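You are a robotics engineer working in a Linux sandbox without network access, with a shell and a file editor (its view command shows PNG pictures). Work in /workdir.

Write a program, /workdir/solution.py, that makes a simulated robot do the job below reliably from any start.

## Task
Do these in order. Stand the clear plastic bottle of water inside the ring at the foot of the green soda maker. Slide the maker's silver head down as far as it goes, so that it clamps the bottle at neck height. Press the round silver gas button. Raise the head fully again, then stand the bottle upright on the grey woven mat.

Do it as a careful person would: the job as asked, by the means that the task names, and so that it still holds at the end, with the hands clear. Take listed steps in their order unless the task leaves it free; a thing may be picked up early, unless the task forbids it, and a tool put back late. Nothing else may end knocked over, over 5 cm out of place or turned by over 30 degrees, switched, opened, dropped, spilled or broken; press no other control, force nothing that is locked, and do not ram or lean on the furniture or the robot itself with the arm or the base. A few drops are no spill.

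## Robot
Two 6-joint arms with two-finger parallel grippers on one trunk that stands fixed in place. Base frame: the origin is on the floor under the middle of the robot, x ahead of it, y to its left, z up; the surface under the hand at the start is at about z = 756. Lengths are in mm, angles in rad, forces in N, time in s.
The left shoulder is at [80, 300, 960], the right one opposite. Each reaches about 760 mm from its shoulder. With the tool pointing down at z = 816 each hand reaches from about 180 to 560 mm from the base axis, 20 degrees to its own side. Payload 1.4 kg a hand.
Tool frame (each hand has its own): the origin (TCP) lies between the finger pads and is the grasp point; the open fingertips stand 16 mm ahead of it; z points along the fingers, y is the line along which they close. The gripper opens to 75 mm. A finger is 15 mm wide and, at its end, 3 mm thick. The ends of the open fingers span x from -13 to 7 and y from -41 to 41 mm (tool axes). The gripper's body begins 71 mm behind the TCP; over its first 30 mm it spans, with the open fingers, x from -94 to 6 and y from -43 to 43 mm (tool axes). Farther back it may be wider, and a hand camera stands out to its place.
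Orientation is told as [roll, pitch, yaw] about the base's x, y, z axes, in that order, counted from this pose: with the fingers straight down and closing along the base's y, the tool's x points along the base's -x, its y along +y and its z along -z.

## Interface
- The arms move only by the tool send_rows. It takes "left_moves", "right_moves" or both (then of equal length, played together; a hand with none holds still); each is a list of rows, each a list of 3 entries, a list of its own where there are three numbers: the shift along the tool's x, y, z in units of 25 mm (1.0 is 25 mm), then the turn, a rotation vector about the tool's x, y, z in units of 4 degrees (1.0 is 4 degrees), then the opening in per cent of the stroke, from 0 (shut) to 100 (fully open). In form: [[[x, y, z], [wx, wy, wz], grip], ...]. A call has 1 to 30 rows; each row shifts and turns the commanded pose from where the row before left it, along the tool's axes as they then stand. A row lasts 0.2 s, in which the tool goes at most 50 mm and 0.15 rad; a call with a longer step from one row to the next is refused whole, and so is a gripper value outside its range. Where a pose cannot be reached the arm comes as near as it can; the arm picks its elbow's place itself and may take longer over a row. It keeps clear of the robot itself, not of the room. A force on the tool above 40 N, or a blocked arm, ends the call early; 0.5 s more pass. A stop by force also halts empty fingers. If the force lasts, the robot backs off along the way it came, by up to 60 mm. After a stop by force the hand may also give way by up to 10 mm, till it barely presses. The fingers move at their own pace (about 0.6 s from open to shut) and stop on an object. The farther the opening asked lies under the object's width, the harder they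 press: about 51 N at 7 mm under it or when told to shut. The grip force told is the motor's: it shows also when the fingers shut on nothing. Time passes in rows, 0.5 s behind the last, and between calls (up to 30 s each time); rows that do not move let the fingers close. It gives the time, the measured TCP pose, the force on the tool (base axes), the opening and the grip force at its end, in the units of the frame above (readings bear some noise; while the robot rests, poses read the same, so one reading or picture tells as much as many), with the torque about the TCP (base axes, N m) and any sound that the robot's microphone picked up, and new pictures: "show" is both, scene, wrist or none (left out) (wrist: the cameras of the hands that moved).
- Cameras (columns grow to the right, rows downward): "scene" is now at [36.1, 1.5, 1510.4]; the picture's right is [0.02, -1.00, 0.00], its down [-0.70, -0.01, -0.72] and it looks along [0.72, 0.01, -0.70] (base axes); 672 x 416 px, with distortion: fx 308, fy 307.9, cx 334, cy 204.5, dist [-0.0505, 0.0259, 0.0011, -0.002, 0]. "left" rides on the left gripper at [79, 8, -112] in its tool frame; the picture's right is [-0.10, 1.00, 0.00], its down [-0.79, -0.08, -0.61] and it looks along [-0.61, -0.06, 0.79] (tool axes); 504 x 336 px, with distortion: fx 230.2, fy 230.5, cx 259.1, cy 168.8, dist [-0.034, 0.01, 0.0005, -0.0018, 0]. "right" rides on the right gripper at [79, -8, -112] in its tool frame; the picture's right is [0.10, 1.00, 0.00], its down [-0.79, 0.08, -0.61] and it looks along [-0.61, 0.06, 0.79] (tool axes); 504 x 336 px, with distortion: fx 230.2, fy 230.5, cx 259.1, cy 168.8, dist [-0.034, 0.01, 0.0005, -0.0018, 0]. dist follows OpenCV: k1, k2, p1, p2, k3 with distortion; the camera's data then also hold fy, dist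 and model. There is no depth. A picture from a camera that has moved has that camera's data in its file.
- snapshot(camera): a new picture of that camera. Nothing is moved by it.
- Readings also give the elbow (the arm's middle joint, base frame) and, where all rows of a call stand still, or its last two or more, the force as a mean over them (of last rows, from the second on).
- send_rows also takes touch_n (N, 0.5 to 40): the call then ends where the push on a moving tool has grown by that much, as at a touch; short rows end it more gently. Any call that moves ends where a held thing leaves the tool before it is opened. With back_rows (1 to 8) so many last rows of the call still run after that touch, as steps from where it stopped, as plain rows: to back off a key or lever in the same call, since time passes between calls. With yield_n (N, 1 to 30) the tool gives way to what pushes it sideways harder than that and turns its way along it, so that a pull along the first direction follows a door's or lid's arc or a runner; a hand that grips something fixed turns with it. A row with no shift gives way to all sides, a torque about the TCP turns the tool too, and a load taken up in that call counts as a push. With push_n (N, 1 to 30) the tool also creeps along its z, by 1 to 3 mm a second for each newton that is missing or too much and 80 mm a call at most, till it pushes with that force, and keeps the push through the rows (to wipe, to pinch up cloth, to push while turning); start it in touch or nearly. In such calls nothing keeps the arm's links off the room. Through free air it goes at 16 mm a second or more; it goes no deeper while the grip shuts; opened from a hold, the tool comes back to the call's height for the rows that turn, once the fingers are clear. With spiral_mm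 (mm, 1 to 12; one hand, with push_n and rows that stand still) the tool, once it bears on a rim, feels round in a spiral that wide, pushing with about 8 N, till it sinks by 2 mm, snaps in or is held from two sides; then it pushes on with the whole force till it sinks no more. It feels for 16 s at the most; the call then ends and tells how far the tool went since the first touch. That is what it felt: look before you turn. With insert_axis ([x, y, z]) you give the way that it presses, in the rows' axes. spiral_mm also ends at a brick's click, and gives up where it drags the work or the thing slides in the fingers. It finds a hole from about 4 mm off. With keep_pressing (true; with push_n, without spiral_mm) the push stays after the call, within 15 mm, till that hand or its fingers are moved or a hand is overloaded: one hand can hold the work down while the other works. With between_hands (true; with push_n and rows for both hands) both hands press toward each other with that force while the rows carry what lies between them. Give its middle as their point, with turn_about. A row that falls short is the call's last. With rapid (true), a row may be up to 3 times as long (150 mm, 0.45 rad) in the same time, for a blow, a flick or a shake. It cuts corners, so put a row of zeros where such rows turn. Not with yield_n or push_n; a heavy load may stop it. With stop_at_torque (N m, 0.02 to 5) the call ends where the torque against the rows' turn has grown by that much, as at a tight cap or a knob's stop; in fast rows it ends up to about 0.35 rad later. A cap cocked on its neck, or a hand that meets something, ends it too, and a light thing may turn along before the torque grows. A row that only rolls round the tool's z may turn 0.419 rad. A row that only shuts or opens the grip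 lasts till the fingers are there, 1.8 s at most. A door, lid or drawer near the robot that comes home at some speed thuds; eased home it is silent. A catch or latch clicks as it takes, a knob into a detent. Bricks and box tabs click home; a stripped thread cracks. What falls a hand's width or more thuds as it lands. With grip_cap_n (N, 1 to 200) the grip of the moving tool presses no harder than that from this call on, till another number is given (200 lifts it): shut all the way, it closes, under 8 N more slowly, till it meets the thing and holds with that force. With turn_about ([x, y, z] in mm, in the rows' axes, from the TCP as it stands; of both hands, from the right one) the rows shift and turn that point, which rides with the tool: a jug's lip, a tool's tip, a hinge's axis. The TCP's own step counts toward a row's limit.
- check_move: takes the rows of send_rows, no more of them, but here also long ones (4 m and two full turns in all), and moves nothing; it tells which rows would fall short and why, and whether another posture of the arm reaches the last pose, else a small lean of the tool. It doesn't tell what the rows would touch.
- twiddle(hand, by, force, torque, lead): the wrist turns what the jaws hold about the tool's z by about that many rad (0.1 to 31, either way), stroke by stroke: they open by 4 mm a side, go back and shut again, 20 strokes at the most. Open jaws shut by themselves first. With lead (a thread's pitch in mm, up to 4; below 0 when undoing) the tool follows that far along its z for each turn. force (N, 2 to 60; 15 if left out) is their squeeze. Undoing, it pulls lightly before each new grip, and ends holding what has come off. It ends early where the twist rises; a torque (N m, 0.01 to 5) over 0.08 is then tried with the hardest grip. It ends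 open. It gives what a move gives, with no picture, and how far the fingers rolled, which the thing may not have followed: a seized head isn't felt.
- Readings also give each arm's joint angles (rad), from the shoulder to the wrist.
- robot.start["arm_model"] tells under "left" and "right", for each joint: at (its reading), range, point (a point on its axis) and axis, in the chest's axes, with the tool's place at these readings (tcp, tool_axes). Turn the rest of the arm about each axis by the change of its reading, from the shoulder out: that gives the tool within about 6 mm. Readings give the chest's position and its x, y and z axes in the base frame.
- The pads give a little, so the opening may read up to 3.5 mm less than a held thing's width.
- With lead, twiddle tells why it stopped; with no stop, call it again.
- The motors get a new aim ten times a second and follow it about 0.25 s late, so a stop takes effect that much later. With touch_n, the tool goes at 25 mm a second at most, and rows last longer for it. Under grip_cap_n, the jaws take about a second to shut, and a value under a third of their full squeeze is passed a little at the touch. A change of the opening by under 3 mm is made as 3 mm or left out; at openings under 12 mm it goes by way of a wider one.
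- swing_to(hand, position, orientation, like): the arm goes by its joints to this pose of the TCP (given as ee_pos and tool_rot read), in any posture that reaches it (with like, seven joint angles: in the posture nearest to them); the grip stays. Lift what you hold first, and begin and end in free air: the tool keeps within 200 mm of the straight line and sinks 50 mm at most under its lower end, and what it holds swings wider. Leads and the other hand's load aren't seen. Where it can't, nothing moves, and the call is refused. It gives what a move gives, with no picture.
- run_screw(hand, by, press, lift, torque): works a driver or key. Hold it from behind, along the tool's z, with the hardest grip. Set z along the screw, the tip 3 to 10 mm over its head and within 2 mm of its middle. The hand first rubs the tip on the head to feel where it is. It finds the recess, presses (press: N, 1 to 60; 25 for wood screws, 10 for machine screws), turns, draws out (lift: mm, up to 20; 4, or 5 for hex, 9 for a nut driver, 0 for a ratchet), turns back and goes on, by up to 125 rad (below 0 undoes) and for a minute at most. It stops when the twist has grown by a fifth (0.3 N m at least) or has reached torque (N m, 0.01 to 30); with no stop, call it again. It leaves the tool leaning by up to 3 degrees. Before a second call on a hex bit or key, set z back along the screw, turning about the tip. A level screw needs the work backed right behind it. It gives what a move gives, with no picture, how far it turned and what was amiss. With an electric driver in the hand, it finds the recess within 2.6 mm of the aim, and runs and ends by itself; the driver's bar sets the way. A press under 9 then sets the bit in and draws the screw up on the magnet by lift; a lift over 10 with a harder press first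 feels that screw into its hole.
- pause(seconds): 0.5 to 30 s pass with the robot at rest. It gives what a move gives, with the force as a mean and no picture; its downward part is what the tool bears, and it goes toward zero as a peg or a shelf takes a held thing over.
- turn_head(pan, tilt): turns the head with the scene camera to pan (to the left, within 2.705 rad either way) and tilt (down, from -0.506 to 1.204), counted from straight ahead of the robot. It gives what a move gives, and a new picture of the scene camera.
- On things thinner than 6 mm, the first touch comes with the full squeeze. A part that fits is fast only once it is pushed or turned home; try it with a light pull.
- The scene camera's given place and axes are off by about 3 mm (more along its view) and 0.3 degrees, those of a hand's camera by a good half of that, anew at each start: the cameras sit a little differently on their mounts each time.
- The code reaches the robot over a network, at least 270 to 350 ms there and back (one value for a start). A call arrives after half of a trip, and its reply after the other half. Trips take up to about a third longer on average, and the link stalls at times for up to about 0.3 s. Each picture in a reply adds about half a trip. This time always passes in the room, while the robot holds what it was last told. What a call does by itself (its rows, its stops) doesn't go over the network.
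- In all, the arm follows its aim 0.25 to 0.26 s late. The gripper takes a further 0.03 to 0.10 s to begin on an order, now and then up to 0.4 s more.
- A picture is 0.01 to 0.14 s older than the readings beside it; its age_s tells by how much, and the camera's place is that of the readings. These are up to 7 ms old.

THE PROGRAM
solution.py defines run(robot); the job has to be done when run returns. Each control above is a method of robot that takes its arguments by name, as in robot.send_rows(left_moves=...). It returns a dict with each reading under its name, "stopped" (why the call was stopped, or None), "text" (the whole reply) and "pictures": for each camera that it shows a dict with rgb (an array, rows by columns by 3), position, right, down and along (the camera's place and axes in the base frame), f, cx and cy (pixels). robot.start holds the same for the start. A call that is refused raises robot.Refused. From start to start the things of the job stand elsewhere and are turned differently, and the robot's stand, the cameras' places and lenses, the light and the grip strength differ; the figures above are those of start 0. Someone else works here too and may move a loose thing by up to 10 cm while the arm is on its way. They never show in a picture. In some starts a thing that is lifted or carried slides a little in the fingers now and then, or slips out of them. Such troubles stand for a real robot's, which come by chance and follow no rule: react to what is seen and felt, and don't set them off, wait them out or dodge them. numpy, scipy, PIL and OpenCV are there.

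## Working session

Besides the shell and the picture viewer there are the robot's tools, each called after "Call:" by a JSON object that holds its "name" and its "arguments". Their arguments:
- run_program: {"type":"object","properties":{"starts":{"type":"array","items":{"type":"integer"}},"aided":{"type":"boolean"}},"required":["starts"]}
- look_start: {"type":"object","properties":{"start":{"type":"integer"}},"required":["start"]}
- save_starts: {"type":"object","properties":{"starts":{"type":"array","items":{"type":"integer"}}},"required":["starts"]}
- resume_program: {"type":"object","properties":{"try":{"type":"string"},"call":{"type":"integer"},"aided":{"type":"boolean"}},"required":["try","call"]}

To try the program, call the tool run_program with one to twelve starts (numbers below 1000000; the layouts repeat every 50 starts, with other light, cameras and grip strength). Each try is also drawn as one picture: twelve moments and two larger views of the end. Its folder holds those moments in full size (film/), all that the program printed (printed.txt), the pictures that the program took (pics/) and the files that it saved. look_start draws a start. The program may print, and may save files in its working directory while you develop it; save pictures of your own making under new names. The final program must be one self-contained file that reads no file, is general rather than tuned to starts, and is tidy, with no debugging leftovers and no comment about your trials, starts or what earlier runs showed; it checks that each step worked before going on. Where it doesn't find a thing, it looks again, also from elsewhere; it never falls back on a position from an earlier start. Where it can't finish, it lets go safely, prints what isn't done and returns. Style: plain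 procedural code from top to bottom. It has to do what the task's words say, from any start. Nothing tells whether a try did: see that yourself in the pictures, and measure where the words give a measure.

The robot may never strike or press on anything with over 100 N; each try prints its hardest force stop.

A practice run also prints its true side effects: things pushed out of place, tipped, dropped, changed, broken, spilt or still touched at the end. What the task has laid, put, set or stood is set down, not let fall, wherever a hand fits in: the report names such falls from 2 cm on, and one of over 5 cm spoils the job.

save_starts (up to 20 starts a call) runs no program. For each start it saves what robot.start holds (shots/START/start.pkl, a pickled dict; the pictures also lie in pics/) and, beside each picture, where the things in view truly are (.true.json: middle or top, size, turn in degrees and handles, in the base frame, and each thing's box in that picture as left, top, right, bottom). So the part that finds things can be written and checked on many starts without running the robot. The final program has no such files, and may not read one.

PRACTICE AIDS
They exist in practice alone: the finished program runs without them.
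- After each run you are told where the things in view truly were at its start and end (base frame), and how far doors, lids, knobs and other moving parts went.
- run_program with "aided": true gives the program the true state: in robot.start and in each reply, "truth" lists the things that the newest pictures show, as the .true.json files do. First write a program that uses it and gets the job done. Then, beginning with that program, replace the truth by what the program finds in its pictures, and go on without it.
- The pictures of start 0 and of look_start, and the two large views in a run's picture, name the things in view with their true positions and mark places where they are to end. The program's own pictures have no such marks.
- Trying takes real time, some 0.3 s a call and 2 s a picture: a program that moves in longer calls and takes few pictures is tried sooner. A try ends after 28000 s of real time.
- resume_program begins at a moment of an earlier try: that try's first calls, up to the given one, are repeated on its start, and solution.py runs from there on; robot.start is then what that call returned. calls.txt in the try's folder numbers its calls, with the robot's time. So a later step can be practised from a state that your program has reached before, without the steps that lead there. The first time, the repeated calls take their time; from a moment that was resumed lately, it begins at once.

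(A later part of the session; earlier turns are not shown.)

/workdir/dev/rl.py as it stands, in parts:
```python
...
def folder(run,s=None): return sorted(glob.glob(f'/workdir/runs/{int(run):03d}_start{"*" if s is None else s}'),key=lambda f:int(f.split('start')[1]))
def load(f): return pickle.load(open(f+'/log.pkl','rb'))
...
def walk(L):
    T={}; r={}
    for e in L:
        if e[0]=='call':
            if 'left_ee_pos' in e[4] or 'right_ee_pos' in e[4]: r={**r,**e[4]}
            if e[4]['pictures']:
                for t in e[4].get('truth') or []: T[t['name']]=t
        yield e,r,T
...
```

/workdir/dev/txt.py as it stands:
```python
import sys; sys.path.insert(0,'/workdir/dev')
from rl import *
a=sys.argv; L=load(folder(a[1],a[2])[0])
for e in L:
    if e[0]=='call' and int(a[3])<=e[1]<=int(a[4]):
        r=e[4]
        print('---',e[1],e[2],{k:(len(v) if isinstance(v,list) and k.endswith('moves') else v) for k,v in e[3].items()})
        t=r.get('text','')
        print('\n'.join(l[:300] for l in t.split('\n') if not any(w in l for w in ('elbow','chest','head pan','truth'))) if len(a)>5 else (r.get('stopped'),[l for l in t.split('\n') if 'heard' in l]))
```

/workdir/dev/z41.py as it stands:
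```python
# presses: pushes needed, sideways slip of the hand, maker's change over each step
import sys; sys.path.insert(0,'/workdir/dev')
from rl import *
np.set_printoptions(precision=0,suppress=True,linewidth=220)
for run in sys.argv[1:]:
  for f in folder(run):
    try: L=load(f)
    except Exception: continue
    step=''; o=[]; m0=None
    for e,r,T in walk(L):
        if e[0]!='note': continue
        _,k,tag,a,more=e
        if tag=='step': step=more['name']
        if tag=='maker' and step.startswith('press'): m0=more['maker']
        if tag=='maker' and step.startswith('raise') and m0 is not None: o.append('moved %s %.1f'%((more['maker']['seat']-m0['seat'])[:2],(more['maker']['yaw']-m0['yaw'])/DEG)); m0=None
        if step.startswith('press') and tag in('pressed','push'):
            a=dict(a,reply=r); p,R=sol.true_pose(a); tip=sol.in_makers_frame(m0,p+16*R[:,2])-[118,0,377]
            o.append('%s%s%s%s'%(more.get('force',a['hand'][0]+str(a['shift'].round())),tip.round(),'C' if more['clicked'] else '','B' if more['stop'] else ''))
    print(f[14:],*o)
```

Call:
{"name": "run_program", "arguments": {"starts": [179,150,101,140,143,148,567,153,162,195,192,229]}}

```text
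start 179: the program ran to its end; ended at 480 s after 237 calls; force stops 0; side effects: none; picture: runs/033_start179/film.png
truly, at the start (base frame, mm): soda bottle middle [431.0, -144.0, 869.0], turned -60.0 degrees; soda maker bottle seat top [562.0, -120.0, 777.0], turned -90.0 degrees; soda maker head middle [575.0, -120.0, 1084.0], slid to 0.8 (shut 0.0, open 58.0); soda maker gas button middle [680.0, -120.0, 1151.0], slid to -0.0 (shut 0.0, open 3.0); woven table mat middle [555.0, 210.0, 758.0], its own corners [[715.0, 452.0, 758.0], [384.0, 438.0, 760.0], [401.0, -23.0, 758.0], [732.0, -9.0, 759.0]], 100% lying open; soda maker middle [615.0, -120.0, 952.0], turned -90.0 degrees
truly, at the end (base frame, mm): soda bottle middle [526.0, 214.0, 870.0], turned -84.0 degrees; soda maker bottle seat top [558.0, -129.0, 777.0], turned -87.0 degrees; soda maker head middle [571.0, -129.0, 1084.0], slid to 0.1 (shut 0.0, open 58.0); soda maker gas button middle [676.0, -122.0, 1151.0], slid to -0.0 (shut 0.0, open 3.0); woven table mat middle [555.0, 210.0, 758.0], its own corners [[715.0, 452.0, 758.0], [384.0, 438.0, 760.0], [401.0, -23.0, 758.0], [732.0, -9.0, 759.0]], 100% lying open
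truly, parts that move: soda maker head slides from 0 (shut) to 58 (open) mm: 0.8 at the start, 0 to 58 on the way, 0.1 at the end; soda maker gas button slides from 0 (shut) to 3 (open) mm: -0 at the start, -0 to 3 on the way, -0 at the end
Trouble, trying to stand the bottle on the mat: the bottle has left the fingers
Trouble, trying to stand the bottle on the mat: the bottle has left the fingers
Done: the water is fizzed and the bottle stands on the mat.

start 150: the program ran to its end; ended at 286 s after 147 calls; force stops 0; side effects: none; picture: runs/033_start150/film.png
truly, at the start (base frame, mm): soda bottle middle [468.0, -289.0, 869.0], turned 89.0 degrees; soda maker bottle seat top [512.0, -70.0, 777.0], turned -90.0 degrees; soda maker head middle [525.0, -70.0, 1084.0], slid to 0.8 (shut 0.0, open 58.0); soda maker gas button middle [630.0, -70.0, 1151.0], slid to -0.0 (shut 0.0, open 3.0); woven table mat middle [505.0, 260.0, 758.0], its own corners [[665.0, 502.0, 758.0], [334.0, 488.0, 760.0], [351.0, 27.0, 758.0], [682.0, 41.0, 759.0]], 100% lying open; soda maker middle [565.0, -70.0, 952.0], turned -90.0 degrees
truly, at the end (base frame, mm): soda bottle middle [493.0, 255.0, 870.0], turned 162.0 degrees; soda maker bottle seat top [512.0, -70.0, 777.0], turned -90.0 degrees; soda maker head middle [525.0, -70.0, 1084.0], slid to 0.2 (shut 0.0, open 58.0); soda maker gas button middle [630.0, -70.0, 1151.0], slid to -0.0 (shut 0.0, open 3.0); woven table mat middle [505.0, 260.0, 758.0], its own corners [[665.0, 502.0, 758.0], [334.0, 488.0, 760.0], [351.0, 27.0, 758.0], [682.0, 41.0, 759.0]], 100% lying open
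truly, parts that move: soda maker head slides from 0 (shut) to 58 (open) mm: 0.8 at the start, 0 to 58 on the way, 0.2 at the end; soda maker gas button slides from 0 (shut) to 3 (open) mm: -0 at the start, -0 to 3 on the way, -0 at the end
Done: the water is fizzed and the bottle stands on the mat.

start 101: the program ran to its end; ended at 380 s after 199 calls; force stops 0; side effects: none; picture: runs/033_start101/film.png
truly, at the start (base frame, mm): soda bottle middle [464.0, -247.0, 869.0], turned -9.0 degrees; soda maker bottle seat top [512.0, -120.0, 777.0], turned -90.0 degrees; soda maker head middle [525.0, -120.0, 1084.0], slid to 0.8 (shut 0.0, open 58.0); soda maker gas button middle [630.0, -120.0, 1151.0], slid to -0.0 (shut 0.0, open 3.0); woven table mat middle [505.0, 210.0, 758.0], its own corners [[665.0, 452.0, 758.0], [334.0, 438.0, 760.0], [351.0, -23.0, 758.0], [682.0, -9.0, 759.0]], 100% lying open; soda maker middle [565.0, -120.0, 952.0], turned -90.0 degrees
truly, at the end (base frame, mm): soda bottle middle [503.0, 218.0, 870.0], turned 46.0 degrees; soda maker bottle seat top [511.0, -125.0, 777.0], turned -88.0 degrees; soda maker head middle [524.0, -124.0, 1084.0], slid to 0.1 (shut 0.0, open 58.0); soda maker gas button middle [629.0, -121.0, 1151.0], slid to -0.0 (shut 0.0, open 3.0); woven table mat middle [505.0, 210.0, 758.0], its own corners [[665.0, 452.0, 758.0], [334.0, 438.0, 760.0], [351.0, -23.0, 758.0], [682.0, -9.0, 759.0]], 100% lying open
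truly, parts that move: soda maker head slides from 0 (shut) to 58 (open) mm: 0.8 at the start, 0 to 58 on the way, 0.1 at the end; soda maker gas button slides from 0 (shut) to 3 (open) mm: -0 at the start, -0 to 3 on the way, -0 at the end
Trouble, trying to stand the bottle on the mat: the bottle has left the fingers
Done: the water is fizzed and the bottle stands on the mat.

start 140: the program ran to its end; ended at 296 s after 148 calls; force stops 0; side effects: none; picture: runs/033_start140/film.png
truly, at the start (base frame, mm): soda bottle middle [438.0, -168.0, 869.0], turned 145.0 degrees; soda maker bottle seat top [562.0, -20.0, 777.0], turned -90.0 degrees; soda maker head middle [575.0, -20.0, 1084.0], slid to 0.8 (shut 0.0, open 58.0); soda maker gas button middle [680.0, -20.0, 1151.0], slid to -0.0 (shut 0.0, open 3.0); woven table mat middle [555.0, 310.0, 758.0], its own corners [[715.0, 552.0, 758.0], [384.0, 538.0, 760.0], [401.0, 77.0, 758.0], [732.0, 91.0, 759.0]], 100% lying open; soda maker middle [615.0, -20.0, 952.0], turned -90.0 degrees
truly, at the end (base frame, mm): soda bottle middle [554.0, 312.0, 870.0], turned -139.0 degrees; soda maker bottle seat top [562.0, -20.0, 777.0], turned -90.0 degrees; soda maker head middle [575.0, -20.0, 1084.0], slid to 0.2 (shut 0.0, open 58.0); soda maker gas button middle [680.0, -20.0, 1151.0], slid to -0.0 (shut 0.0, open 3.0); woven table mat middle [555.0, 310.0, 758.0], its own corners [[715.0, 552.0, 758.0], [384.0, 538.0, 760.0], [401.0, 77.0, 758.0], [732.0, 91.0, 759.0]], 100% lying open
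truly, parts that move: soda maker head slides from 0 (shut) to 58 (open) mm: 0.8 at the start, 0 to 58 on the way, 0.2 at the end; soda maker gas button slides from 0 (shut) to 3 (open) mm: -0 at the start, -0 to 3 on the way, -0 at the end
Done: the water is fizzed and the bottle stands on the mat.

start 143: the program ran to its end; ended at 339 s after 169 calls; force stops 0; side effects: none; picture: runs/033_start143/film.png
truly, at the start (base frame, mm): soda bottle middle [409.0, -324.0, 869.0], turned -177.0 degrees; soda maker bottle seat top [512.0, -70.0, 777.0], turned -90.0 degrees; soda maker head middle [525.0, -70.0, 1084.0], slid to 0.8 (shut 0.0, open 58.0); soda maker gas button middle [630.0, -70.0, 1151.0], slid to -0.0 (shut 0.0, open 3.0); woven table mat middle [505.0, 260.0, 758.0], its own corners [[665.0, 502.0, 758.0], [334.0, 488.0, 760.0], [351.0, 27.0, 758.0], [682.0, 41.0, 759.0]], 100% lying open; soda maker middle [565.0, -70.0, 952.0], turned -90.0 degrees
truly, at the end (base frame, mm): soda bottle middle [519.0, 277.0, 870.0], turned -107.0 degrees; soda maker bottle seat top [512.0, -70.0, 777.0], turned -90.0 degrees; soda maker head middle [525.0, -70.0, 1084.0], slid to 0.2 (shut 0.0, open 58.0); soda maker gas button middle [630.0, -70.0, 1151.0], slid to -0.0 (shut 0.0, open 3.0); woven table mat middle [505.0, 260.0, 758.0], its own corners [[665.0, 502.0, 758.0], [334.0, 488.0, 760.0], [351.0, 27.0, 758.0], [682.0, 41.0, 759.0]], 100% lying open
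truly, parts that move: soda maker head slides from 0 (shut) to 58 (open) mm: 0.8 at the start, 0 to 58 on the way, 0.2 at the end; soda maker gas button slides from 0 (shut) to 3 (open) mm: -0 at the start, -0 to 3 on the way, -0 at the end
Done: the water is fizzed and the bottle stands on the mat.

start 148: the program ran to its end; ended at 375 s after 183 calls; force stops 0; side effects: none; picture: runs/033_start148/film.png
truly, at the start (base frame, mm): soda bottle middle [412.0, -343.0, 869.0], turned 135.0 degrees; soda maker bottle seat top [512.0, -70.0, 777.0], turned -90.0 degrees; soda maker head middle [525.0, -70.0, 1084.0], slid to 0.8 (shut 0.0, open 58.0); soda maker gas button middle [630.0, -70.0, 1151.0], slid to -0.0 (shut 0.0, open 3.0); woven table mat middle [505.0, 260.0, 758.0], its own corners [[665.0, 502.0, 758.0], [334.0, 488.0, 760.0], [351.0, 27.0, 758.0], [682.0, 41.0, 759.0]], 100% lying open; soda maker middle [565.0, -70.0, 952.0], turned -90.0 degrees
truly, at the end (base frame, mm): soda bottle middle [525.0, 261.0, 870.0], turned -161.0 degrees; soda maker bottle seat top [512.0, -70.0, 777.0], turned -90.0 degrees; soda maker head middle [525.0, -70.0, 1084.0], slid to 0.2 (shut 0.0, open 58.0); soda maker gas button middle [630.0, -70.0, 1151.0], slid to -0.0 (shut 0.0, open 3.0); woven table mat middle [505.0, 260.0, 758.0], its own corners [[665.0, 502.0, 758.0], [334.0, 488.0, 760.0], [351.0, 27.0, 758.0], [682.0, 41.0, 759.0]], 100% lying open
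truly, parts that move: soda maker head slides from 0 (shut) to 58 (open) mm: 0.8 at the start, 0 to 58 on the way, 0.2 at the end; soda maker gas button slides from 0 (shut) to 3 (open) mm: -0 at the start, -0 to 3 on the way, -0 at the end
Done: the water is fizzed and the bottle stands on the mat.

start 567: the program ran to its end; ended at 368 s after 191 calls; force stops 0; side effects: none; picture: runs/033_start567/film.png
truly, at the start (base frame, mm): soda bottle middle [448.0, 69.0, 869.0], turned -93.0 degrees; soda maker bottle seat top [412.0, 313.0, 777.0], turned -45.0 degrees; soda maker head middle [421.0, 322.0, 1084.0], slid to 0.8 (shut 0.0, open 58.0); soda maker gas button middle [495.0, 396.0, 1151.0], slid to -0.0 (shut 0.0, open 3.0); woven table mat middle [174.0, 541.0, 758.0], its own corners [[116.0, 825.0, 758.0], [-109.0, 581.0, 760.0], [229.0, 267.0, 758.0], [453.0, 511.0, 759.0]], 100% lying open; soda maker middle [449.0, 350.0, 952.0], turned -45.0 degrees
truly, at the end (base frame, mm): soda bottle middle [307.0, 475.0, 870.0], turned -94.0 degrees; soda maker bottle seat top [411.0, 313.0, 777.0], turned -45.0 degrees; soda maker head middle [420.0, 322.0, 1084.0], slid to 0.1 (shut 0.0, open 58.0); soda maker gas button middle [495.0, 396.0, 1151.0], slid to -0.0 (shut 0.0, open 3.0); woven table mat middle [174.0, 541.0, 758.0], its own corners [[116.0, 825.0, 758.0], [-109.0, 581.0, 760.0], [229.0, 267.0, 758.0], [453.0, 511.0, 759.0]], 100% lying open; soda maker middle [449.0, 350.0, 952.0], turned -45.0 degrees
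truly, parts that move: soda maker head slides from 0 (shut) to 58 (open) mm: 0.8 at the start, 0 to 58 on the way, 0.1 at the end; soda maker gas button slides from 0 (shut) to 3 (open) mm: -0 at the start, -0 to 3 on the way, -0 at the end
Done: the water is fizzed and the bottle stands on the mat.

start 153: the program ran to its end; ended at 326 s after 159 calls; force stops 0; side effects: none; picture: runs/033_start153/film.png
truly, at the start (base frame, mm): soda bottle middle [501.0, -236.0, 869.0], turned -40.0 degrees; soda maker bottle seat top [562.0, -20.0, 777.0], turned -90.0 degrees; soda maker head middle [575.0, -20.0, 1084.0], slid to 0.8 (shut 0.0, open 58.0); soda maker gas button middle [680.0, -20.0, 1151.0], slid to -0.0 (shut 0.0, open 3.0); woven table mat middle [555.0, 310.0, 758.0], its own corners [[715.0, 552.0, 758.0], [384.0, 538.0, 760.0], [401.0, 77.0, 758.0], [732.0, 91.0, 759.0]], 100% lying open; soda maker middle [615.0, -20.0, 952.0], turned -90.0 degrees
truly, at the end (base frame, mm): soda bottle middle [548.0, 322.0, 870.0], turned 32.0 degrees; soda maker bottle seat top [562.0, -20.0, 777.0], turned -90.0 degrees; soda maker head middle [575.0, -20.0, 1084.0], slid to 0.2 (shut 0.0, open 58.0); soda maker gas button middle [680.0, -20.0, 1151.0], slid to -0.0 (shut 0.0, open 3.0); woven table mat middle [555.0, 310.0, 758.0], its own corners [[715.0, 552.0, 758.0], [384.0, 538.0, 760.0], [401.0, 77.0, 758.0], [732.0, 91.0, 759.0]], 100% lying open
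truly, parts that move: soda maker head slides from 0 (shut) to 58 (open) mm: 0.8 at the start, 0 to 58 on the way, 0.2 at the end; soda maker gas button slides from 0 (shut) to 3 (open) mm: -0 at the start, -0 to 3 on the way, -0 at the end
Done: the water is fizzed and the bottle stands on the mat.

start 162: the program ran to its end; ended at 316 s after 156 calls; force stops 0; side effects: none; picture: runs/033_start162/film.png
truly, at the start (base frame, mm): soda bottle middle [488.0, -217.0, 869.0], turned -88.0 degrees; soda maker bottle seat top [562.0, -70.0, 777.0], turned -90.0 degrees; soda maker head middle [575.0, -70.0, 1084.0], slid to 0.8 (shut 0.0, open 58.0); soda maker gas button middle [680.0, -70.0, 1151.0], slid to -0.0 (shut 0.0, open 3.0); woven table mat middle [555.0, 260.0, 758.0], its own corners [[715.0, 502.0, 758.0], [384.0, 488.0, 760.0], [401.0, 27.0, 758.0], [732.0, 41.0, 759.0]], 100% lying open; soda maker middle [615.0, -70.0, 952.0], turned -90.0 degrees
truly, at the end (base frame, mm): soda bottle middle [534.0, 252.0, 870.0], turned -28.0 degrees; soda maker bottle seat top [562.0, -70.0, 777.0], turned -90.0 degrees; soda maker head middle [575.0, -70.0, 1084.0], slid to 0.2 (shut 0.0, open 58.0); soda maker gas button middle [680.0, -70.0, 1151.0], slid to -0.0 (shut 0.0, open 3.0); woven table mat middle [555.0, 260.0, 758.0], its own corners [[715.0, 502.0, 758.0], [384.0, 488.0, 760.0], [401.0, 27.0, 758.0], [732.0, 41.0, 759.0]], 100% lying open
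truly, parts that move: soda maker head slides from 0 (shut) to 58 (open) mm: 0.8 at the start, 0 to 58 on the way, 0.2 at the end; soda maker gas button slides from 0 (shut) to 3 (open) mm: -0 at the start, -0 to 3 on the way, -0 at the end
Done: the water is fizzed and the bottle stands on the mat.

start 195: the program ran to its end; ended at 356 s after 180 calls; force stops 0; side effects: none; picture: runs/033_start195/film.png
truly, at the start (base frame, mm): soda bottle middle [382.0, -351.0, 869.0], turned 87.0 degrees; soda maker bottle seat top [512.0, -120.0, 777.0], turned -90.0 degrees; soda maker head middle [525.0, -120.0, 1084.0], slid to 0.8 (shut 0.0, open 58.0); soda maker gas button middle [630.0, -120.0, 1151.0], slid to -0.0 (shut 0.0, open 3.0); woven table mat middle [505.0, 210.0, 758.0], its own corners [[665.0, 452.0, 758.0], [334.0, 438.0, 760.0], [351.0, -23.0, 758.0], [682.0, -9.0, 759.0]], 100% lying open; soda maker middle [565.0, -120.0, 952.0], turned -90.0 degrees
truly, at the end (base frame, mm): soda bottle middle [485.0, 222.0, 870.0], turned 145.0 degrees; soda maker bottle seat top [512.0, -120.0, 777.0], turned -90.0 degrees; soda maker head middle [525.0, -120.0, 1084.0], slid to 0.2 (shut 0.0, open 58.0); soda maker gas button middle [630.0, -120.0, 1151.0], slid to -0.0 (shut 0.0, open 3.0); woven table mat middle [505.0, 210.0, 758.0], its own corners [[665.0, 452.0, 758.0], [334.0, 438.0, 760.0], [351.0, -23.0, 758.0], [682.0, -9.0, 759.0]], 100% lying open
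truly, parts that move: soda maker head slides from 0 (shut) to 58 (open) mm: 0.8 at the start, 0 to 58 on the way, 0.2 at the end; soda maker gas button slides from 0 (shut) to 3 (open) mm: -0 at the start, -0 to 3 on the way, -0 at the end
Done: the water is fizzed and the bottle stands on the mat.

start 192: the program ran to its end; ended at 296 s after 150 calls; force stops 0; side effects: none; picture: runs/033_start192/film.png
truly, at the start (base frame, mm): soda bottle middle [369.0, -261.0, 869.0], turned -128.0 degrees; soda maker bottle seat top [512.0, -20.0, 777.0], turned -90.0 degrees; soda maker head middle [525.0, -20.0, 1084.0], slid to 0.8 (shut 0.0, open 58.0); soda maker gas button middle [630.0, -20.0, 1151.0], slid to -0.0 (shut 0.0, open 3.0); woven table mat middle [505.0, 310.0, 758.0], its own corners [[665.0, 552.0, 758.0], [334.0, 538.0, 760.0], [351.0, 77.0, 758.0], [682.0, 91.0, 759.0]], 100% lying open; soda maker middle [565.0, -20.0, 952.0], turned -90.0 degrees; flowered dining chair middle [775.0, -312.0, 492.0], turned -180.0 degrees
truly, at the end (base frame, mm): soda bottle middle [479.0, 312.0, 870.0], turned -48.0 degrees; soda maker bottle seat top [512.0, -20.0, 777.0], turned -90.0 degrees; soda maker head middle [525.0, -20.0, 1084.0], slid to 0.3 (shut 0.0, open 58.0); soda maker gas button middle [630.0, -20.0, 1151.0], slid to -0.0 (shut 0.0, open 3.0); woven table mat middle [505.0, 310.0, 758.0], its own corners [[665.0, 552.0, 758.0], [334.0, 538.0, 760.0], [351.0, 77.0, 758.0], [682.0, 91.0, 759.0]], 100% lying open
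truly, parts that move: soda maker head slides from 0 (shut) to 58 (open) mm: 0.8 at the start, 0 to 58 on the way, 0.3 at the end; soda maker gas button slides from 0 (shut) to 3 (open) mm: -0 at the start, -0 to 3 on the way, -0 at the end
Done: the water is fizzed and the bottle stands on the mat.

start 229: the program ran to its end; ended at 356 s after 175 calls; force stops 0; side effects: none; picture: runs/033_start229/film.png
truly, at the start (base frame, mm): soda bottle middle [431.0, -144.0, 869.0], turned -60.0 degrees; soda maker bottle seat top [562.0, -120.0, 777.0], turned -90.0 degrees; soda maker head middle [575.0, -120.0, 1084.0], slid to 0.8 (shut 0.0, open 58.0); soda maker gas button middle [680.0, -120.0, 1151.0], slid to -0.0 (shut 0.0, open 3.0); woven table mat middle [555.0, 210.0, 758.0], its own corners [[715.0, 452.0, 758.0], [384.0, 438.0, 760.0], [401.0, -23.0, 758.0], [732.0, -9.0, 759.0]], 100% lying open; soda maker middle [615.0, -120.0, 952.0], turned -90.0 degrees
truly, at the end (base frame, mm): soda bottle middle [532.0, 218.0, 870.0], turned -79.0 degrees; soda maker bottle seat top [562.0, -120.0, 777.0], turned -90.0 degrees; soda maker head middle [575.0, -120.0, 1084.0], slid to 0.2 (shut 0.0, open 58.0); soda maker gas button middle [680.0, -120.0, 1151.0], slid to -0.0 (shut 0.0, open 3.0); woven table mat middle [555.0, 210.0, 758.0], its own corners [[715.0, 452.0, 758.0], [384.0, 438.0, 760.0], [401.0, -23.0, 758.0], [732.0, -9.0, 759.0]], 100% lying open
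truly, parts that move: soda maker head slides from 0 (shut) to 58 (open) mm: 0.8 at the start, 0 to 58 on the way, 0.2 at the end; soda maker gas button slides from 0 (shut) to 3 (open) mm: -0 at the start, -0 to 3 on the way, -0 at the end
Done: the water is fizzed and the bottle stands on the mat.
```

```bash
cd /workdir && python dev/z41.py 33 | cut -c1-200; python dev/rl.py 33 179 | cut -c1-230 | sed -n '1,200p'
```

```text
033_start101 r[ 17.   0. -18.][-0.  2.  4.]C 15[-0.  1.  3.]C moved [-0. -0.] 0.2
033_start140 r[-9. -3.  9.][2. 1. 5.]C 15[2. 2. 6.]C moved [0. 0.] -0.0
033_start143 r[-4. -4.  6.][-1.  1.  2.]C 15[2. 1. 1.]C moved [-0. -0.] 0.1
033_start148 r[-10.   4.  10.][ 2. -0.  2.]C 15[2. 1. 1.]C moved [-0. -0.] 0.0
033_start150 r[ 11.  -1. -10.][0. 1. 2.]C 15[2. 1. 2.]C moved [ 0. -0.] 0.1
033_start153 r[ 10.   6. -11.][-0.  1.  8.]C 15[0. 1. 8.]C moved [0. 0.] 0.0
033_start162 r[  4.  -6. -11.][1. 1. 3.]C 15[3. 1. 2.]C moved [-0.  0.] -0.1
033_start179 r[ 26.   2. -43.][-1.  2. 12.]C 15[-2. -1. 13.]C moved [ 0. -0.] 0.0
033_start192 r[18.  2. -7.][0. 1. 4.]C 15[1. 2. 4.]C moved [-0. -0.] -0.0
033_start195 r[  6.   1. -15.][1. 0. 5.]C 15[-1. -0.  4.]C moved [-0. -0.] -0.0
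033_start229 r[ 33.  -6. -43.][-1.  1. 13.]C 15[-4.  0. 12.]C moved [ 0. -0.] -0.0
033_start567 l[ 8.  6. -5.][0. 1. 9.]C 15[ 1. -2.  8.]C moved [ 0. -0.] 0.1
0 0s step name=find the soda maker and the bottle
8 16s eye shift=[ 4.4 -0.8 -3.5]
9 18s step name=stand the bottle in the ring
10 20s maker maker=[ 564.8 -117.2]/0.7/0 score=0.45 drop=0.79
11 23s bottle foot=[ 433.  -142.4  756.5] score=0.55
11 23s plan R [ 329. -578. 1304.] cost=1.20 rest=[]
14 28s sight R [ 496. -208. 1088.] sh [ 21.   3. -38.] tn [0.2 9.4 1.9] score=0.40 bscore=0 ok=True
16 32s sight R [ 480. -211. 1115.] sh [ 26.   2. -43.] tn [-0.   9.7  2.9] score=0.44 bscore=0 ok=True
16 32s plan L [ 329.  577. 1302.] cost=7.53 rest=[]
21 43s sight L [ 470.  -18. 1116.] sh [ -2.   8. -11.] tn [ 3.5 -0.2  0.9] score=0.45 bscore=0 ok=True
21 43s plan L [ 470.  -18. 1116.] cost=8.37 rest=[]
24 50s bottle foot=None score=0.09
26 55s sight L [ 364. -134.  967.] sh [  4.   4. -13.] tn [ 5.4 -1.1  0.8] score=0.28 bscore=0.42 ok=True
27 55s bottle foot=None score=0.27
29 59s sight L [ 407. -136.  970.] sh [  4.   5. -13.] tn [ 5.  -0.5  0.8] score=0.27 bscore=0.40 ok=True
32 64s taken L [ 429. -141.  969.]
36 69s hold L [ 429. -141.  984.] slid=[-0.2 -0.9 -0.1] turned=[-0. -0.  0.] score=0.32
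37 72s maker maker=[ 564.7 -117. ]/0.6/0 score=0.45 drop=0.83
37 72s gate L [ 430. -141.  985.] gate=[538.9  20.6 776.5] azimuth=-79.38
41 82s hold L [ 539.   26. 1000.] slid=[-1.2 -0.5 -0.5] turned=[-0.1 -0.   0. ] score=0.30
44 87s ring L [ 539.   24. 1005.] maker=[ 564.5 -117.1]/0.7/0 score=0.52 seen=[546.5   4.7 790.1] axis=ax[-0.8  3.6] held=([540.8  20.5 790.1] ax[-0.2 -0. ]) bscore=0.35
46 90s ring L [ 533.   41. 1003.] maker=[ 564.5 -117. ]/0.7/0 score=0.52 seen=[539.3  17.9 788.3] axis=ax[0.2 4.6] held=([539.2  21.2 788.3] ax[ 0.2 -0. ]) bscore=0.28
48 95s ring L [ 555.  -85. 1005.] maker=[ 564.6 -117. ]/0.7/0 score=0.47 seen=[ 561.2 -110.4  791.2] axis=ax[-0.3  4.7] held=([ 561.6 -116.   791.2] ax[-0.   2.1]) bscore=0.51
50 98s ring L [ 556.  -91. 1007.] maker=[ 564.7 -117. ]/0.6/0 score=0.46 seen=[ 562.  -114.8  793.1] axis=ax[-0.1  4.9] held=([ 561.8 -115.2  793.1] ax[-0.  2.]) bscore=0.51
52 101s ring L [ 556.  -91. 1007.] maker=[ 564.6 -117. ]/0.6/0 score=0.45 seen=[ 563.6 -115.8  793. ] axis=ax[-0.5  4.9] held=([ 562.9 -115.8  793. ] ax[-0.1  2.1]) bscore=0.52
55 106s ring L [555. -92. 990.] maker=[ 564.6 -117. ]/0.6/0 score=0.45 seen=[ 564.4 -116.5  776.5] axis=ax[-0.3  4.8] held=([ 561.5 -116.7  778.6] ax[0.1 2.1]) bscore=0.49
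60 116s maker maker=[ 564.7 -117.3]/0.7/0 score=0.52 drop=0.23
61 116s seated foot=[ 563.9 -122.2  776.5] axis=ax[0.6 0.3] score=0.57 maker=[ 564.7 -117.3]/0.7/0
62 116s sight L [541.  20. 989.] sh [ 10.   9. -10.] tn [ 1.9 -0.1 -0.4] score=0.49 bscore=0 ok=True
62 116s step name=slide the head down
63 120s maker maker=[ 564.8 -117.2]/0.7/0 score=0.51 drop=0.29
63 120s plan R [ 355. -574. 1262.] cost=0.00 rest=[np.float64(61.0), np.float64(12.0)]
70 140s push R [ 573. -118. 1095.] force=12 gone=20.56 clicked=False stop=None hp=[]
71 143s push R [ 570. -119. 1067.] force=12 gone=48.66 clicked=True stop=None hp=[]
74 148s maker maker=[ 565.  -117.3]/0.7/58 score=0.50 drop=57.10
74 148s step name=press the gas button
75 151s maker maker=[ 564.8 -117.2]/0.7/58 score=0.50 drop=56.88
75 151s plan R [ 522. -212. 1144.] cost=0.20 rest=[np.float64(41.0), np.float64(12.0)]
84 168s pressed R [ 670. -124. 1167.] clicked=True stop=None
85 171s push R [ 669. -127. 1169.] force=15 gone=-5.74 clicked=True stop=None hp=[]
87 177s step name=raise the head
88 179s maker maker=[ 564.8 -117.2]/0.7/58 score=0.51 drop=57.39
88 179s plan R [ 517. -257. 1199.] cost=3.41 rest=[np.float64(61.0), np.float64(-1.0), array([ 598., -143., 1026.])]
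88 179s plan L [ 338.  586. 1293.] cost=0.00 rest=[np.float64(-54.326943659275365), 35.0]
94 193s sight L [518.  30. 992.] sh [-4.  4. -6.] tn [ 2.9 -0.5  0.3] score=0.40 bscore=0 ok=True
96 196s sight L [528.  36. 987.] sh [-9.  3. -8.] tn [ 2.2 -0.   0.4] score=0.42 bscore=0 ok=True
106 217s sight R [ 557. -239. 1044.] sh [ 39.   2. -24.] tn [1.4 8.4 1.8] score=0.49 bscore=0 ok=True
108 220s sight R [ 542. -238. 1024.] sh [ 37.   3. -25.] tn [1.9 8.4 1.7] score=0.46 bscore=0 ok=True
110 222s sight R [ 564. -204. 1025.] sh [ 35.   0. -26.] tn [1.1 8.5 1.2] score=0.46 bscore=0 ok=True
112 226s forked R [ 596. -143. 1028.]
114 232s push R [ 598. -144. 1050.] force=18 gone=8.39 clicked=False stop=None hp=[array([604.9, -63.6, 789.5])]
115 236s push R [ 599. -145. 1051.] force=21 gone=9.99 clicked=False stop=None hp=[array([604.4, -64.1, 789.8])]
116 239s push R [ 596. -144. 1075.] force=24 gone=33.69 clicked=False stop=None hp=[array([604.7, -64. , 789.8])]
117 243s push R [ 597. -144. 1098.] force=24 gone=56.39 clicked=True stop=None hp=[array([604.5, -64.9, 789.6])]
125 262s maker maker=[ 564.8 -117.6]/0.6/0 score=0.51 drop=-0.15
125 262s step name=stand the bottle on the mat
130 274s maker maker=[ 564.8 -117.9]/0.8/0 score=0.51 drop=0.30
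131 276s bottle foot=[ 564.8 -122.1  776.5] score=0.54
131 276s plan L [ 322.  580. 1294.] cost=3.37 rest=[]
134 286s bottle foot=[ 564.9 -122.1  776.5] score=0.54
136 289s sight L [572.  -5. 989.] sh [ 8.  7. -9.] tn [ 1.6 -0.6  0.3] score=0.38 bscore=0 ok=True
138 291s sight L [552.  -7. 982.] sh [ 7.  9. -9.] tn [ 2.2 -0.   0.6] score=0.46 bscore=0 ok=True
139 291s bottle foot=[ 564.8 -122.2  776.5] score=0.53
141 295s sight L [568. -98. 984.] sh [ 12.   8. -16.] tn [ 0.9 -2.  -0. ] score=0.27 bscore=0.34 ok=True
143 298s sight L [562. -95. 976.] sh [ 12.   9. -18.] tn [ 0.8 -1.6 -1. ] score=0.29 bscore=0.38 ok=True
147 305s taken L [ 562. -119.  987.]
149 311s trouble text=the bottle has left the fingers
157 326s step name=stand the bottle on the mat
160 331s maker maker=[ 562.1 -126.9]/4.2/0 score=0.46 drop=-0.45
161 334s bottle foot=[ 559.9 -131.2  776.5] score=0.54
161 334s plan L [ 342.  587. 1284.] cost=3.80 rest=[]
164 341s sight L [ 447.  -41. 1129.] sh [ -3.   9. -15.] tn [ 3.  -1.2 -0.7] score=0.42 bscore=0 ok=True
164 341s plan L [ 447.  -41. 1129.] cost=4.45 rest=[]
167 348s bottle foot=None score=0.26
169 353s sight L [ 445. -141.  983.] sh [ -3.   8. -20.] tn [ 5.9 -0.6 -0.6] score=0.31 bscore=0 ok=True
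170 353s bottle foot=[ 560.  -131.   776.5] score=0.50
172 357s sight L [ 540. -137.  999.] sh [  4.   4. -12.] tn [ 5.3  1.2 -0.1] score=0.25 bscore=0.39 ok=True
174 360s sight L [ 536. -131.  986.] sh [  5.   6. -13.] tn [5.5 1.7 0.8] score=0.30 bscore=0.48 ok=True
178 366s taken L [ 558. -131.  990.]
179 370s trouble text=the bottle has left the fingers
187 386s step name=stand the bottle on the mat
190 391s maker maker=[ 561.1 -126.4]/4.1/0 score=0.49 drop=-0.52
191 394s bottle foot=[ 556.7 -127.4  776.5] score=0.51
191 394s plan L [ 334.  583. 1288.] cost=4.86 rest=[]
194 401s sight L [ 455.  -40. 1127.] sh [ -2.   8. -12.] tn [ 4.  -0.4  0.6] score=0.46 bscore=0 ok=True
194 401s plan L [ 455.  -40. 1127.] cost=3.37 rest=[]
197 408s bottle foot=[ 556.8 -127.5  776.5] score=0.52
199 411s sight L [554. -19. 995.] sh [ 4.  3. -6.] tn [2.1 0.  2.1] score=0.47 bscore=0 ok=True
200 411s bottle foot=[ 556.7 -127.3  776.5] score=0.52
202 415s sight L [ 561. -102.  987.] sh [ 12.   4. -11.] tn [ 1.1 -1.5  0.9] score=0.33 bscore=0.41 ok=True
204 418s sight L [ 553. -102.  981.] sh [ 11.   4. -11.] tn [ 1.8 -1.3  1.9] score=0.29 bscore=0.38 ok=True
208 425s taken L [ 557. -125.  990.]
212 430s hold L [ 555. -116. 1007.] slid=[-0.5 -0.3  0.5] turned=[ 1.3 -0.   0. ] score=0.34
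220 446s hold L [546.  15. 987.] slid=[-0.3 -1.9  1.6] turned=[0.1 0.3 0. ] score=0.32
220 446s spot L [546.  15. 987.] spot=[544.  216.  759.5] azimuth=-39.84
223 452s hold L [541. 218. 983.] slid=[-0.2 -1.   0.4] turned=[0.6 0.7 0. ] score=0.31
228 462s down L [540. 218. 970.]
236 476s bottle foot=[528.1 219.3 756.5] score=0.24
237 480s mat foot=[528.1 219.3 756.5] woven=1.00
```

View /workdir/runs/033_start179/film.png

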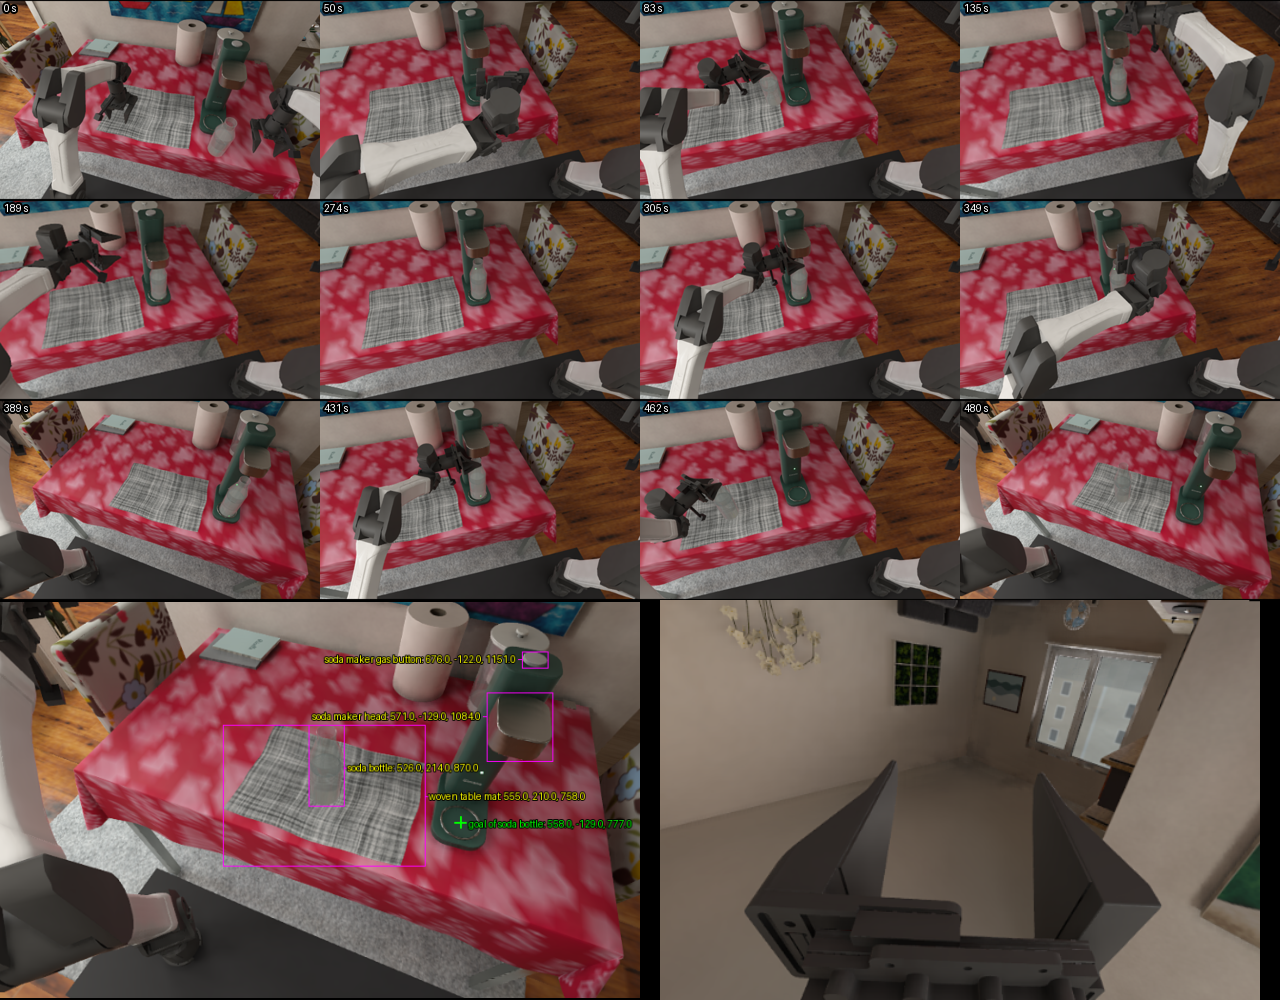

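```bash
cd /workdir && python dev/rl.py 33 179 play,taken,trouble 143 158 | cut -c1-230; python dev/txt.py 33 179 146 152 | cut -c1-300;  python dev/rl.py 33 179 play,taken,trouble 174 186 | cut -c1-230; python dev/txt.py 33 179 177 181 | cut -c1-300; python dev/rl.py 33 101 taken,trouble,maker | cut -c1-200
```

```text
144 301s play L [ 565. -118.  990.] dp [0.8 1.2 2.4] dR [ 0.1 -0.1  0.1] ld0.0 F [-0.4, 0.4, 0.0] w 74.7 
145 303s play L [ 565. -118.  989.] dp [0.7 1.1 1.8] dR [ 0.1 -0.1  0.1] ld0.0 F [-0.9, 1.9, 2.2] w 74.7 
146 305s play L [ 562. -119.  987.] dp [-2.6 -0.2 -0.4] dR [ 0.9 -0.   0.4] ld0.0 F [-3.8, 2.7, 1.1] w 42.9 
147 305s taken L [ 562. -119.  987.]
148 308s play L [ 565. -108.  995.] dp [  1.2   1.3 -12.1] dR [-0.7  0.9 -1.1] ld6.2 F [8.7, -4.9, -8.9] w 42.8 
149 311s play L [ 559. -110. 1007.] dp [-4.5 -0.7 -0.4] dR [ 2.6 -0.3  1.3] ld6.2 F [0.9, 0.6, -0.7] w 0.0 stopped in row 5 (left hand): the held t
149 311s trouble text=the bottle has left the fingers
150 312s play L [ 559. -110. 1007.] dp [0.  0.  0.1] dR [-0.1 -0.   0. ] ld0.0 F [0.3, 0.1, -1.0] w 0.0 
151 314s play L [ 560. -109. 1009.] dp [0.6 0.3 2.4] dR [-0.2 -0.5  0.7] ld0.0 F [-0.6, -0.2, -0.7] w 74.7 
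152 316s play L [ 559.  -70. 1005.] dp [ 2.  -0.5 -1.5] dR [-0.8 -0.6  0.5] ld0.0 F [8.6, -3.8, -1.3] w 74.8 
154 319s play L [ 553.   10. 1001.] dp [ 1.1 -0.  -5.5] dR [-0.2  0.3 -0.8] ld0.0 F [6.2, -1.5, -1.1] w 74.8 
155 321s play L [ 555.   10. 1111.] dp [ 2.2 -0.2 -3.7] dR [ 0.1  0.2 -0.3] ld0.0 F [-1.8, 2.0, -3.4] w 74.8 
156 324s play L [ 444.  206. 1289.] dp [-107.9  195.9  173.7] dR [-69.8   4.9   5.7] ld0.0 F [2.6, -0.1, 1.7] w 74.8 
--- 146 send_rows {'left_moves': 3, 'show': 'none'}
(None, [])
--- 147 snapshot {'camera': 'scene'}
(None, [])
--- 148 send_rows {'left_moves': 10, 'show': 'none'}
(None, [])
--- 149 send_rows {'left_moves': 5, 'show': 'none'}
('stopped in row 5 (left hand): the held thing left the tool; the commanded pose is now the measured one', [])
--- 150 send_rows {'left_moves': 2, 'show': 'none'}
(None, [])
--- 151 send_rows {'left_moves': 3, 'show': 'none'}
(None, [])
--- 152 send_rows {'left_moves': 4, 'show': 'none'}
(None, [])
175 363s play L [ 556. -131.  991.] dp [-1.   0.5  3.5] dR [-0.1  0.   0. ] ld0.0 F [-4.1, 3.6, 0.3] w 74.8 
176 364s play L [ 557. -133.  989.] dp [-0.1 -1.1  1.4] dR [ 0.1 -0.3 -0.4] ld0.0 F [-5.8, 6.3, 0.2] w 74.8 
177 366s play L [ 558. -131.  990.] dp [1.2 0.5 2.1] dR [-0.2 -0.4 -0.7] ld0.0 F [-1.9, 2.4, 0.6] w 43.7 
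178 366s taken L [ 558. -131.  990.]
179 370s play L [ 541. -140. 1020.] dp [-7.  -7.7 13.4] dR [ 0.9 -0.7 -1.8] ld6.2 F [0.1, -1.0, 0.2] w 0.0 stopped in row 10 (left hand): the held 
179 370s trouble text=the bottle has left the fingers
180 371s play L [ 541. -140. 1020.] dp [-0.1 -0.1  0.3] dR [-0.  -0.1 -0.1] ld0.0 F [-0.1, -0.5, -0.2] w 0.0 
181 373s play L [ 541. -140. 1021.] dp [0.2 0.1 0.9] dR [ 0.  -0.1 -0.2] ld0.0 F [1.1, -2.8, -0.5] w 75.0 
182 375s play L [ 502. -142. 1018.] dp [ 1.3 -0.4 -2.4] dR [ 0.  -0.2 -0.3] ld0.0 F [6.0, -10.0, -2.4] w 75.0 
184 378s play L [ 421. -146. 1015.] dp [-0.1  0.5 -4.8] dR [0.5 0.2 0.6] ld0.0 F [3.0, -8.0, -1.3] w 75.0 
185 380s play L [ 421. -148. 1111.] dp [-0.2 -0.8 -3.7] dR [0.2 0.1 0.4] ld0.0 F [-1.1, 2.9, -1.7] w 75.0 
186 383s play L [ 211.  -51. 1293.] dp [-210.6   95.4  178.5] dR [70.1 10.6  0.1] ld0.0 F [0.4, -3.1, 4.6] w 75.0 
--- 177 send_rows {'left_moves': 3, 'show': 'none'}
(None, [])
--- 178 snapshot {'camera': 'scene'}
(None, [])
--- 179 send_rows {'left_moves': 10, 'show': 'none'}
('stopped in row 10 (left hand): the held thing left the tool; the commanded pose is now the measured one', [])
--- 180 send_rows {'left_moves': 2, 'show': 'none'}
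(None, [])
--- 181 send_rows {'left_moves': 3, 'show': 'none'}
(None, [])
10 20s maker maker=[ 518.3 -118.5]/0.4/0 score=0.52 drop=0.39
27 46s taken R [ 469. -249.  967.]
32 54s maker maker=[ 518.4 -118.6]/0.4/0 score=0.51 drop=0.12
62 104s maker maker=[ 518.4 -118.7]/0.5/0 score=0.49 drop=-0.01
65 108s maker maker=[ 518.4 -118.5]/0.4/0 score=0.49 drop=0.02
75 132s maker maker=[ 518.7 -118.7]/0.4/58 score=0.50 drop=57.27
76 134s maker maker=[ 518.7 -118.3]/0.3/58 score=0.50 drop=57.20
86 157s maker maker=[ 518.6 -118.6]/0.5/58 score=0.49 drop=57.06
121 238s maker maker=[ 518.5 -118.7]/0.4/0 score=0.49 drop=-0.68
126 249s maker maker=[ 518.5 -118.8]/0.5/0 score=0.49 drop=-0.75
141 274s taken L [ 520. -115.  990.]
143 280s trouble text=the bottle has left the fingers
154 299s maker maker=[ 517.2 -123.7]/2.4/0 score=0.47 drop=-1.18
172 330s taken L [ 515. -123.  989.]
```

```bash
cd /workdir && cat > dev/z51.py <<'E'
# every take: hand, grip force, width, and whether / when the bottle left
import sys; sys.path.insert(0,'/workdir/dev')
from rl import *
n=0
for run in sys.argv[1:]:
  for f in folder(run):
    try: L=load(f)
    except Exception: continue
    o=[]; step=''
    for e,r,T in walk(L):
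        if e[0]=='note' and e[2]=='step': step=e[4]['name'][-4:]
        if e[0]=='note' and e[2]=='taken':
            a=e[3]; h=a['hand']; t0=r['time_s']; k0=e[1]
            o.append('%s:%s w%.1f F%.0f foot%s'%(step,h[0],r[h+'_width'],r[h+'_grasp_force'],a['hold']['foot'].round()))
        if e[0]=='call' and 'held thing' in (e[4].get('stopped') or ''): o.append('<<LEFT +%d calls %.1fs>>'%(e[1]-k0,r['time_s']-t0))
        if e[0]=='note' and e[2]=='hold' and e[4]['slid'][2]<-3: o.append('<slid %.0f>'%e[4]['slid'][2])
    if any('<' in s for s in o): print(f[14:],*o)
    n+=1
print(n)
E
python dev/z51.py 26 27 28 29 30 31 33 | cut -c1-300
```

```text
026_start105 ring:r w43.7 F53 foot[210.  -0.   4.]  mat:l w42.9 F54 foot[212.   0. -11.] <slid -4>
026_start107 ring:r w43.0 F60 foot[211.   0.   2.] <slid -4>  mat:l w43.8 F60 foot[212.  -0.  -5.]
026_start108 ring:r w43.1 F56 foot[211.   0.  10.] <<LEFT +2 calls 4.1s>> ring:r w43.1 F56 foot[211.  -0.  20.] <slid -3>  mat:l w42.8 F56 foot[212.   0. -11.]
026_start110 ring:r w42.0 F58 foot[212.  -0.  -5.] <slid -4>  mat:l w43.8 F58 foot[211.   0.   5.] <slid -3>
026_start111 ring:r w42.9 F57 foot[211.   0.  11.] <slid -8>  mat:r w42.9 F57 foot[212.   0.  -5.]
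026_start113 ring:r w42.8 F58 foot[210.   0.   2.] <<LEFT +5 calls 8.7s>> ring:r w43.5 F58 foot[210.  -0.   5.] <<LEFT +16 calls 21.8s>> ring:r w43.2 F58 foot[211.   0.  -4.]  mat:l w43.8 F58 foot[213.   0.  -4.]
027_start117 ring:l w43.5 F56 foot[210.  -0.   4.] <<LEFT +1 calls 3.0s>> ring:l w43.5 F56 foot[209.  -0.   5.] ring:r w43.2 F56 foot[212.  -0. -13.] ring:r w43.5 F56 foot[211.  -0. -13.]  mat:l w42.9 F55 foot[210.  -0.  18.]
027_start118 ring:r w43.2 F50 foot[211.   0.  -5.] <slid -3>  mat:l w43.4 F51 foot[213.   0. -13.]
027_start119 ring:r w43.2 F58 foot[211.  -0.   3.]  mat:l w43.2 F58 foot[212.   0. -11.] <slid -4>
027_start121 ring:r w42.8 F50 foot[208.  -0.  28.]  mat:r w42.8 F50 foot[210.   0. -11.] <slid -4> <slid -6>
027_start122 ring:r w43.7 F53 foot[211.  -0.   3.]  mat:l w43.1 F54 foot[212.   0. -12.] <<LEFT +1 calls 3.7s>>  mat:l w43.7 F54 foot[211.  -0. -10.]
027_start123 ring:r w43.1 F60 foot[212.   0.   3.]  mat:r w42.8 F60 foot[212.   0. -13.] <slid -3> <<LEFT +4 calls 6.2s>>  mat:l w42.2 F60 foot[210.   0. -11.]  mat:l w42.8 F60 foot[212.   0.  -5.]
027_start165 ring:r w43.3 F58 foot[210.   0.  -5.]  mat:l w43.0 F57 foot[210.   0. -11.] <slid -5>
028_start127 ring:r w42.9 F56 foot[211.  -0. -13.]  mat:l w43.7 F56 foot[210.   0. -11.] <slid -3> <slid -5>
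028_start142 ring:r w42.9 F60 foot[210.  -0.  25.]  mat:l w43.2 F60 foot[211.   0. -11.] <slid -5>
028_start367 ring:l w43.7 F56 foot[211.  -0.   3.]  mat:l w43.7 F56 foot[209.   0.  12.] <slid -3>
028_start417 ring:l w43.3 F56 foot[210.  -0.   3.]  mat:l w42.8 F56 foot[210.  -0.  11.] <<LEFT +2 calls 3.8s>>  mat:l w43.8 F56 foot[210.  -0.  10.]
029_start3 ring:r w43.3 F51 foot[210.  -0.   4.] <slid -3>  mat:l w42.5 F52 foot[213.  -0. -12.] <slid -6>
029_start11 ring:r w42.6 F57 foot[211.  -0.   3.] <slid -4>  mat:l w43.8 F57 foot[211.   0. -12.]
029_start54 ring:r w43.9 F54 foot[209.  -0.  -3.]  mat:l w42.8 F55 foot[212.  -0. -12.] <slid -4> <slid -7>
030_start115 ring:r w43.2 F58 foot[211.   0.  -4.]  mat:l w42.9 F57 foot[211.   0. -11.] <<LEFT +1 calls 3.7s>>  mat:l w43.5 F57 foot[212.  -0. -13.]
030_start128 ring:r w42.9 F53 foot[210.   0.   4.]  mat:l w43.9 F53 foot[209.   0. -10.] <slid -3>
030_start130 ring:r w43.5 F55 foot[212.   0.  -4.] <slid -4> ring:r w43.2 F54 foot[212.  -0. -12.] ring:r w43.9 F55 foot[212.   0. -11.] ring:r w43.5 F55 foot[211.  -0. -13.]  mat:l w43.9 F55 foot[210.   0. -13.] <slid -3>
030_start131 ring:r w43.2 F58 foot[213.   0.   3.]  mat:l w42.8 F58 foot[213.  -0. -13.] <slid -6>
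030_start133 ring:r w43.5 F60 foot[210.  -0.  19.]  mat:l w43.5 F60 foot[213.   0. -13.] <slid -3>
030_start134 ring:r w43.0 F56 foot[211.  -0.  -5.]  mat:l w43.0 F56 foot[211.   0. -11.] <slid -4> <<LEFT +6 calls 8.4s>>  mat:l w43.0 F56 foot[209.   0. -11.] <slid -10> <slid -4>
030_start135 ring:r w42.8 F54 foot[209.  -0.   2.]  mat:l w43.2 F54 foot[213.   0. -13.] <slid -4> <slid -3>
031_start38 ring:r w43.9 F56 foot[212.   0.   9.]  mat:l w43.4 F56 foot[212.  -0. -13.] <slid -3>
031_start39 ring:r w42.9 F60 foot[211.   0.  -6.] <<LEFT +1 calls 2.8s>> ring:r w43.3 F60 foot[210.  -0.  -5.]  mat:l w43.3 F60 foot[213.  -0. -11.]
031_start44 ring:r w42.8 F53 foot[212.  -0.  -6.] <slid -4>  mat:l w43.1 F53 foot[211.  -0. -12.]
031_start46 ring:r w43.3 F51 foot[211.  -0.   3.] <<LEFT +5 calls 9.9s>> ring:r w42.8 F50 foot[209.  -0.   4.]  mat:l w43.3 F50 foot[213.  -0. -12.]
031_start79 ring:l w42.8 F50 foot[213.  -0. -13.]  mat:l w42.8 F51 foot[212.   0. -13.] <slid -3> <slid -4>
031_start123 ring:r w43.7 F60 foot[212.   0.   2.]  mat:l w42.8 F60 foot[212.  -0. -11.] <<LEFT +5 calls 8.0s>>  mat:l w43.1 F61 foot[210.   0. -13.]
031_start129 ring:r w43.7 F51 foot[211.   0.  11.] ring:l w42.9 F51 foot[210.  -0. -11.]  mat:l w43.7 F51 foot[213.  -0. -11.] <slid -3>
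031_start130 ring:r w43.9 F55 foot[211.   0.  -4.] <slid -4>  mat:l w43.5 F55 foot[212.   0. -11.]
033_start101 ring:r w42.9 F52 foot[211.   0.  10.]  mat:l w42.7 F51 foot[213.  -0. -13.] <<LEFT +2 calls 5.3s>>  mat:l w43.7 F52 foot[213.  -0. -12.]
033_start179 ring:l w42.8 F52 foot[212.  -0. -11.]  mat:l w42.9 F51 foot[212.  -0. -11.] <<LEFT +2 calls 5.8s>>  mat:l w43.7 F51 foot[212.   0. -13.] <<LEFT +1 calls 4.0s>>  mat:l w43.6 F52 foot[213.  -0. -13.]
033_start195 ring:r w45.4 F57 foot[205.  -0.  41.]  mat:l w42.9 F58 foot[213.  -0. -12.] <slid -3> <slid -3>
80
```

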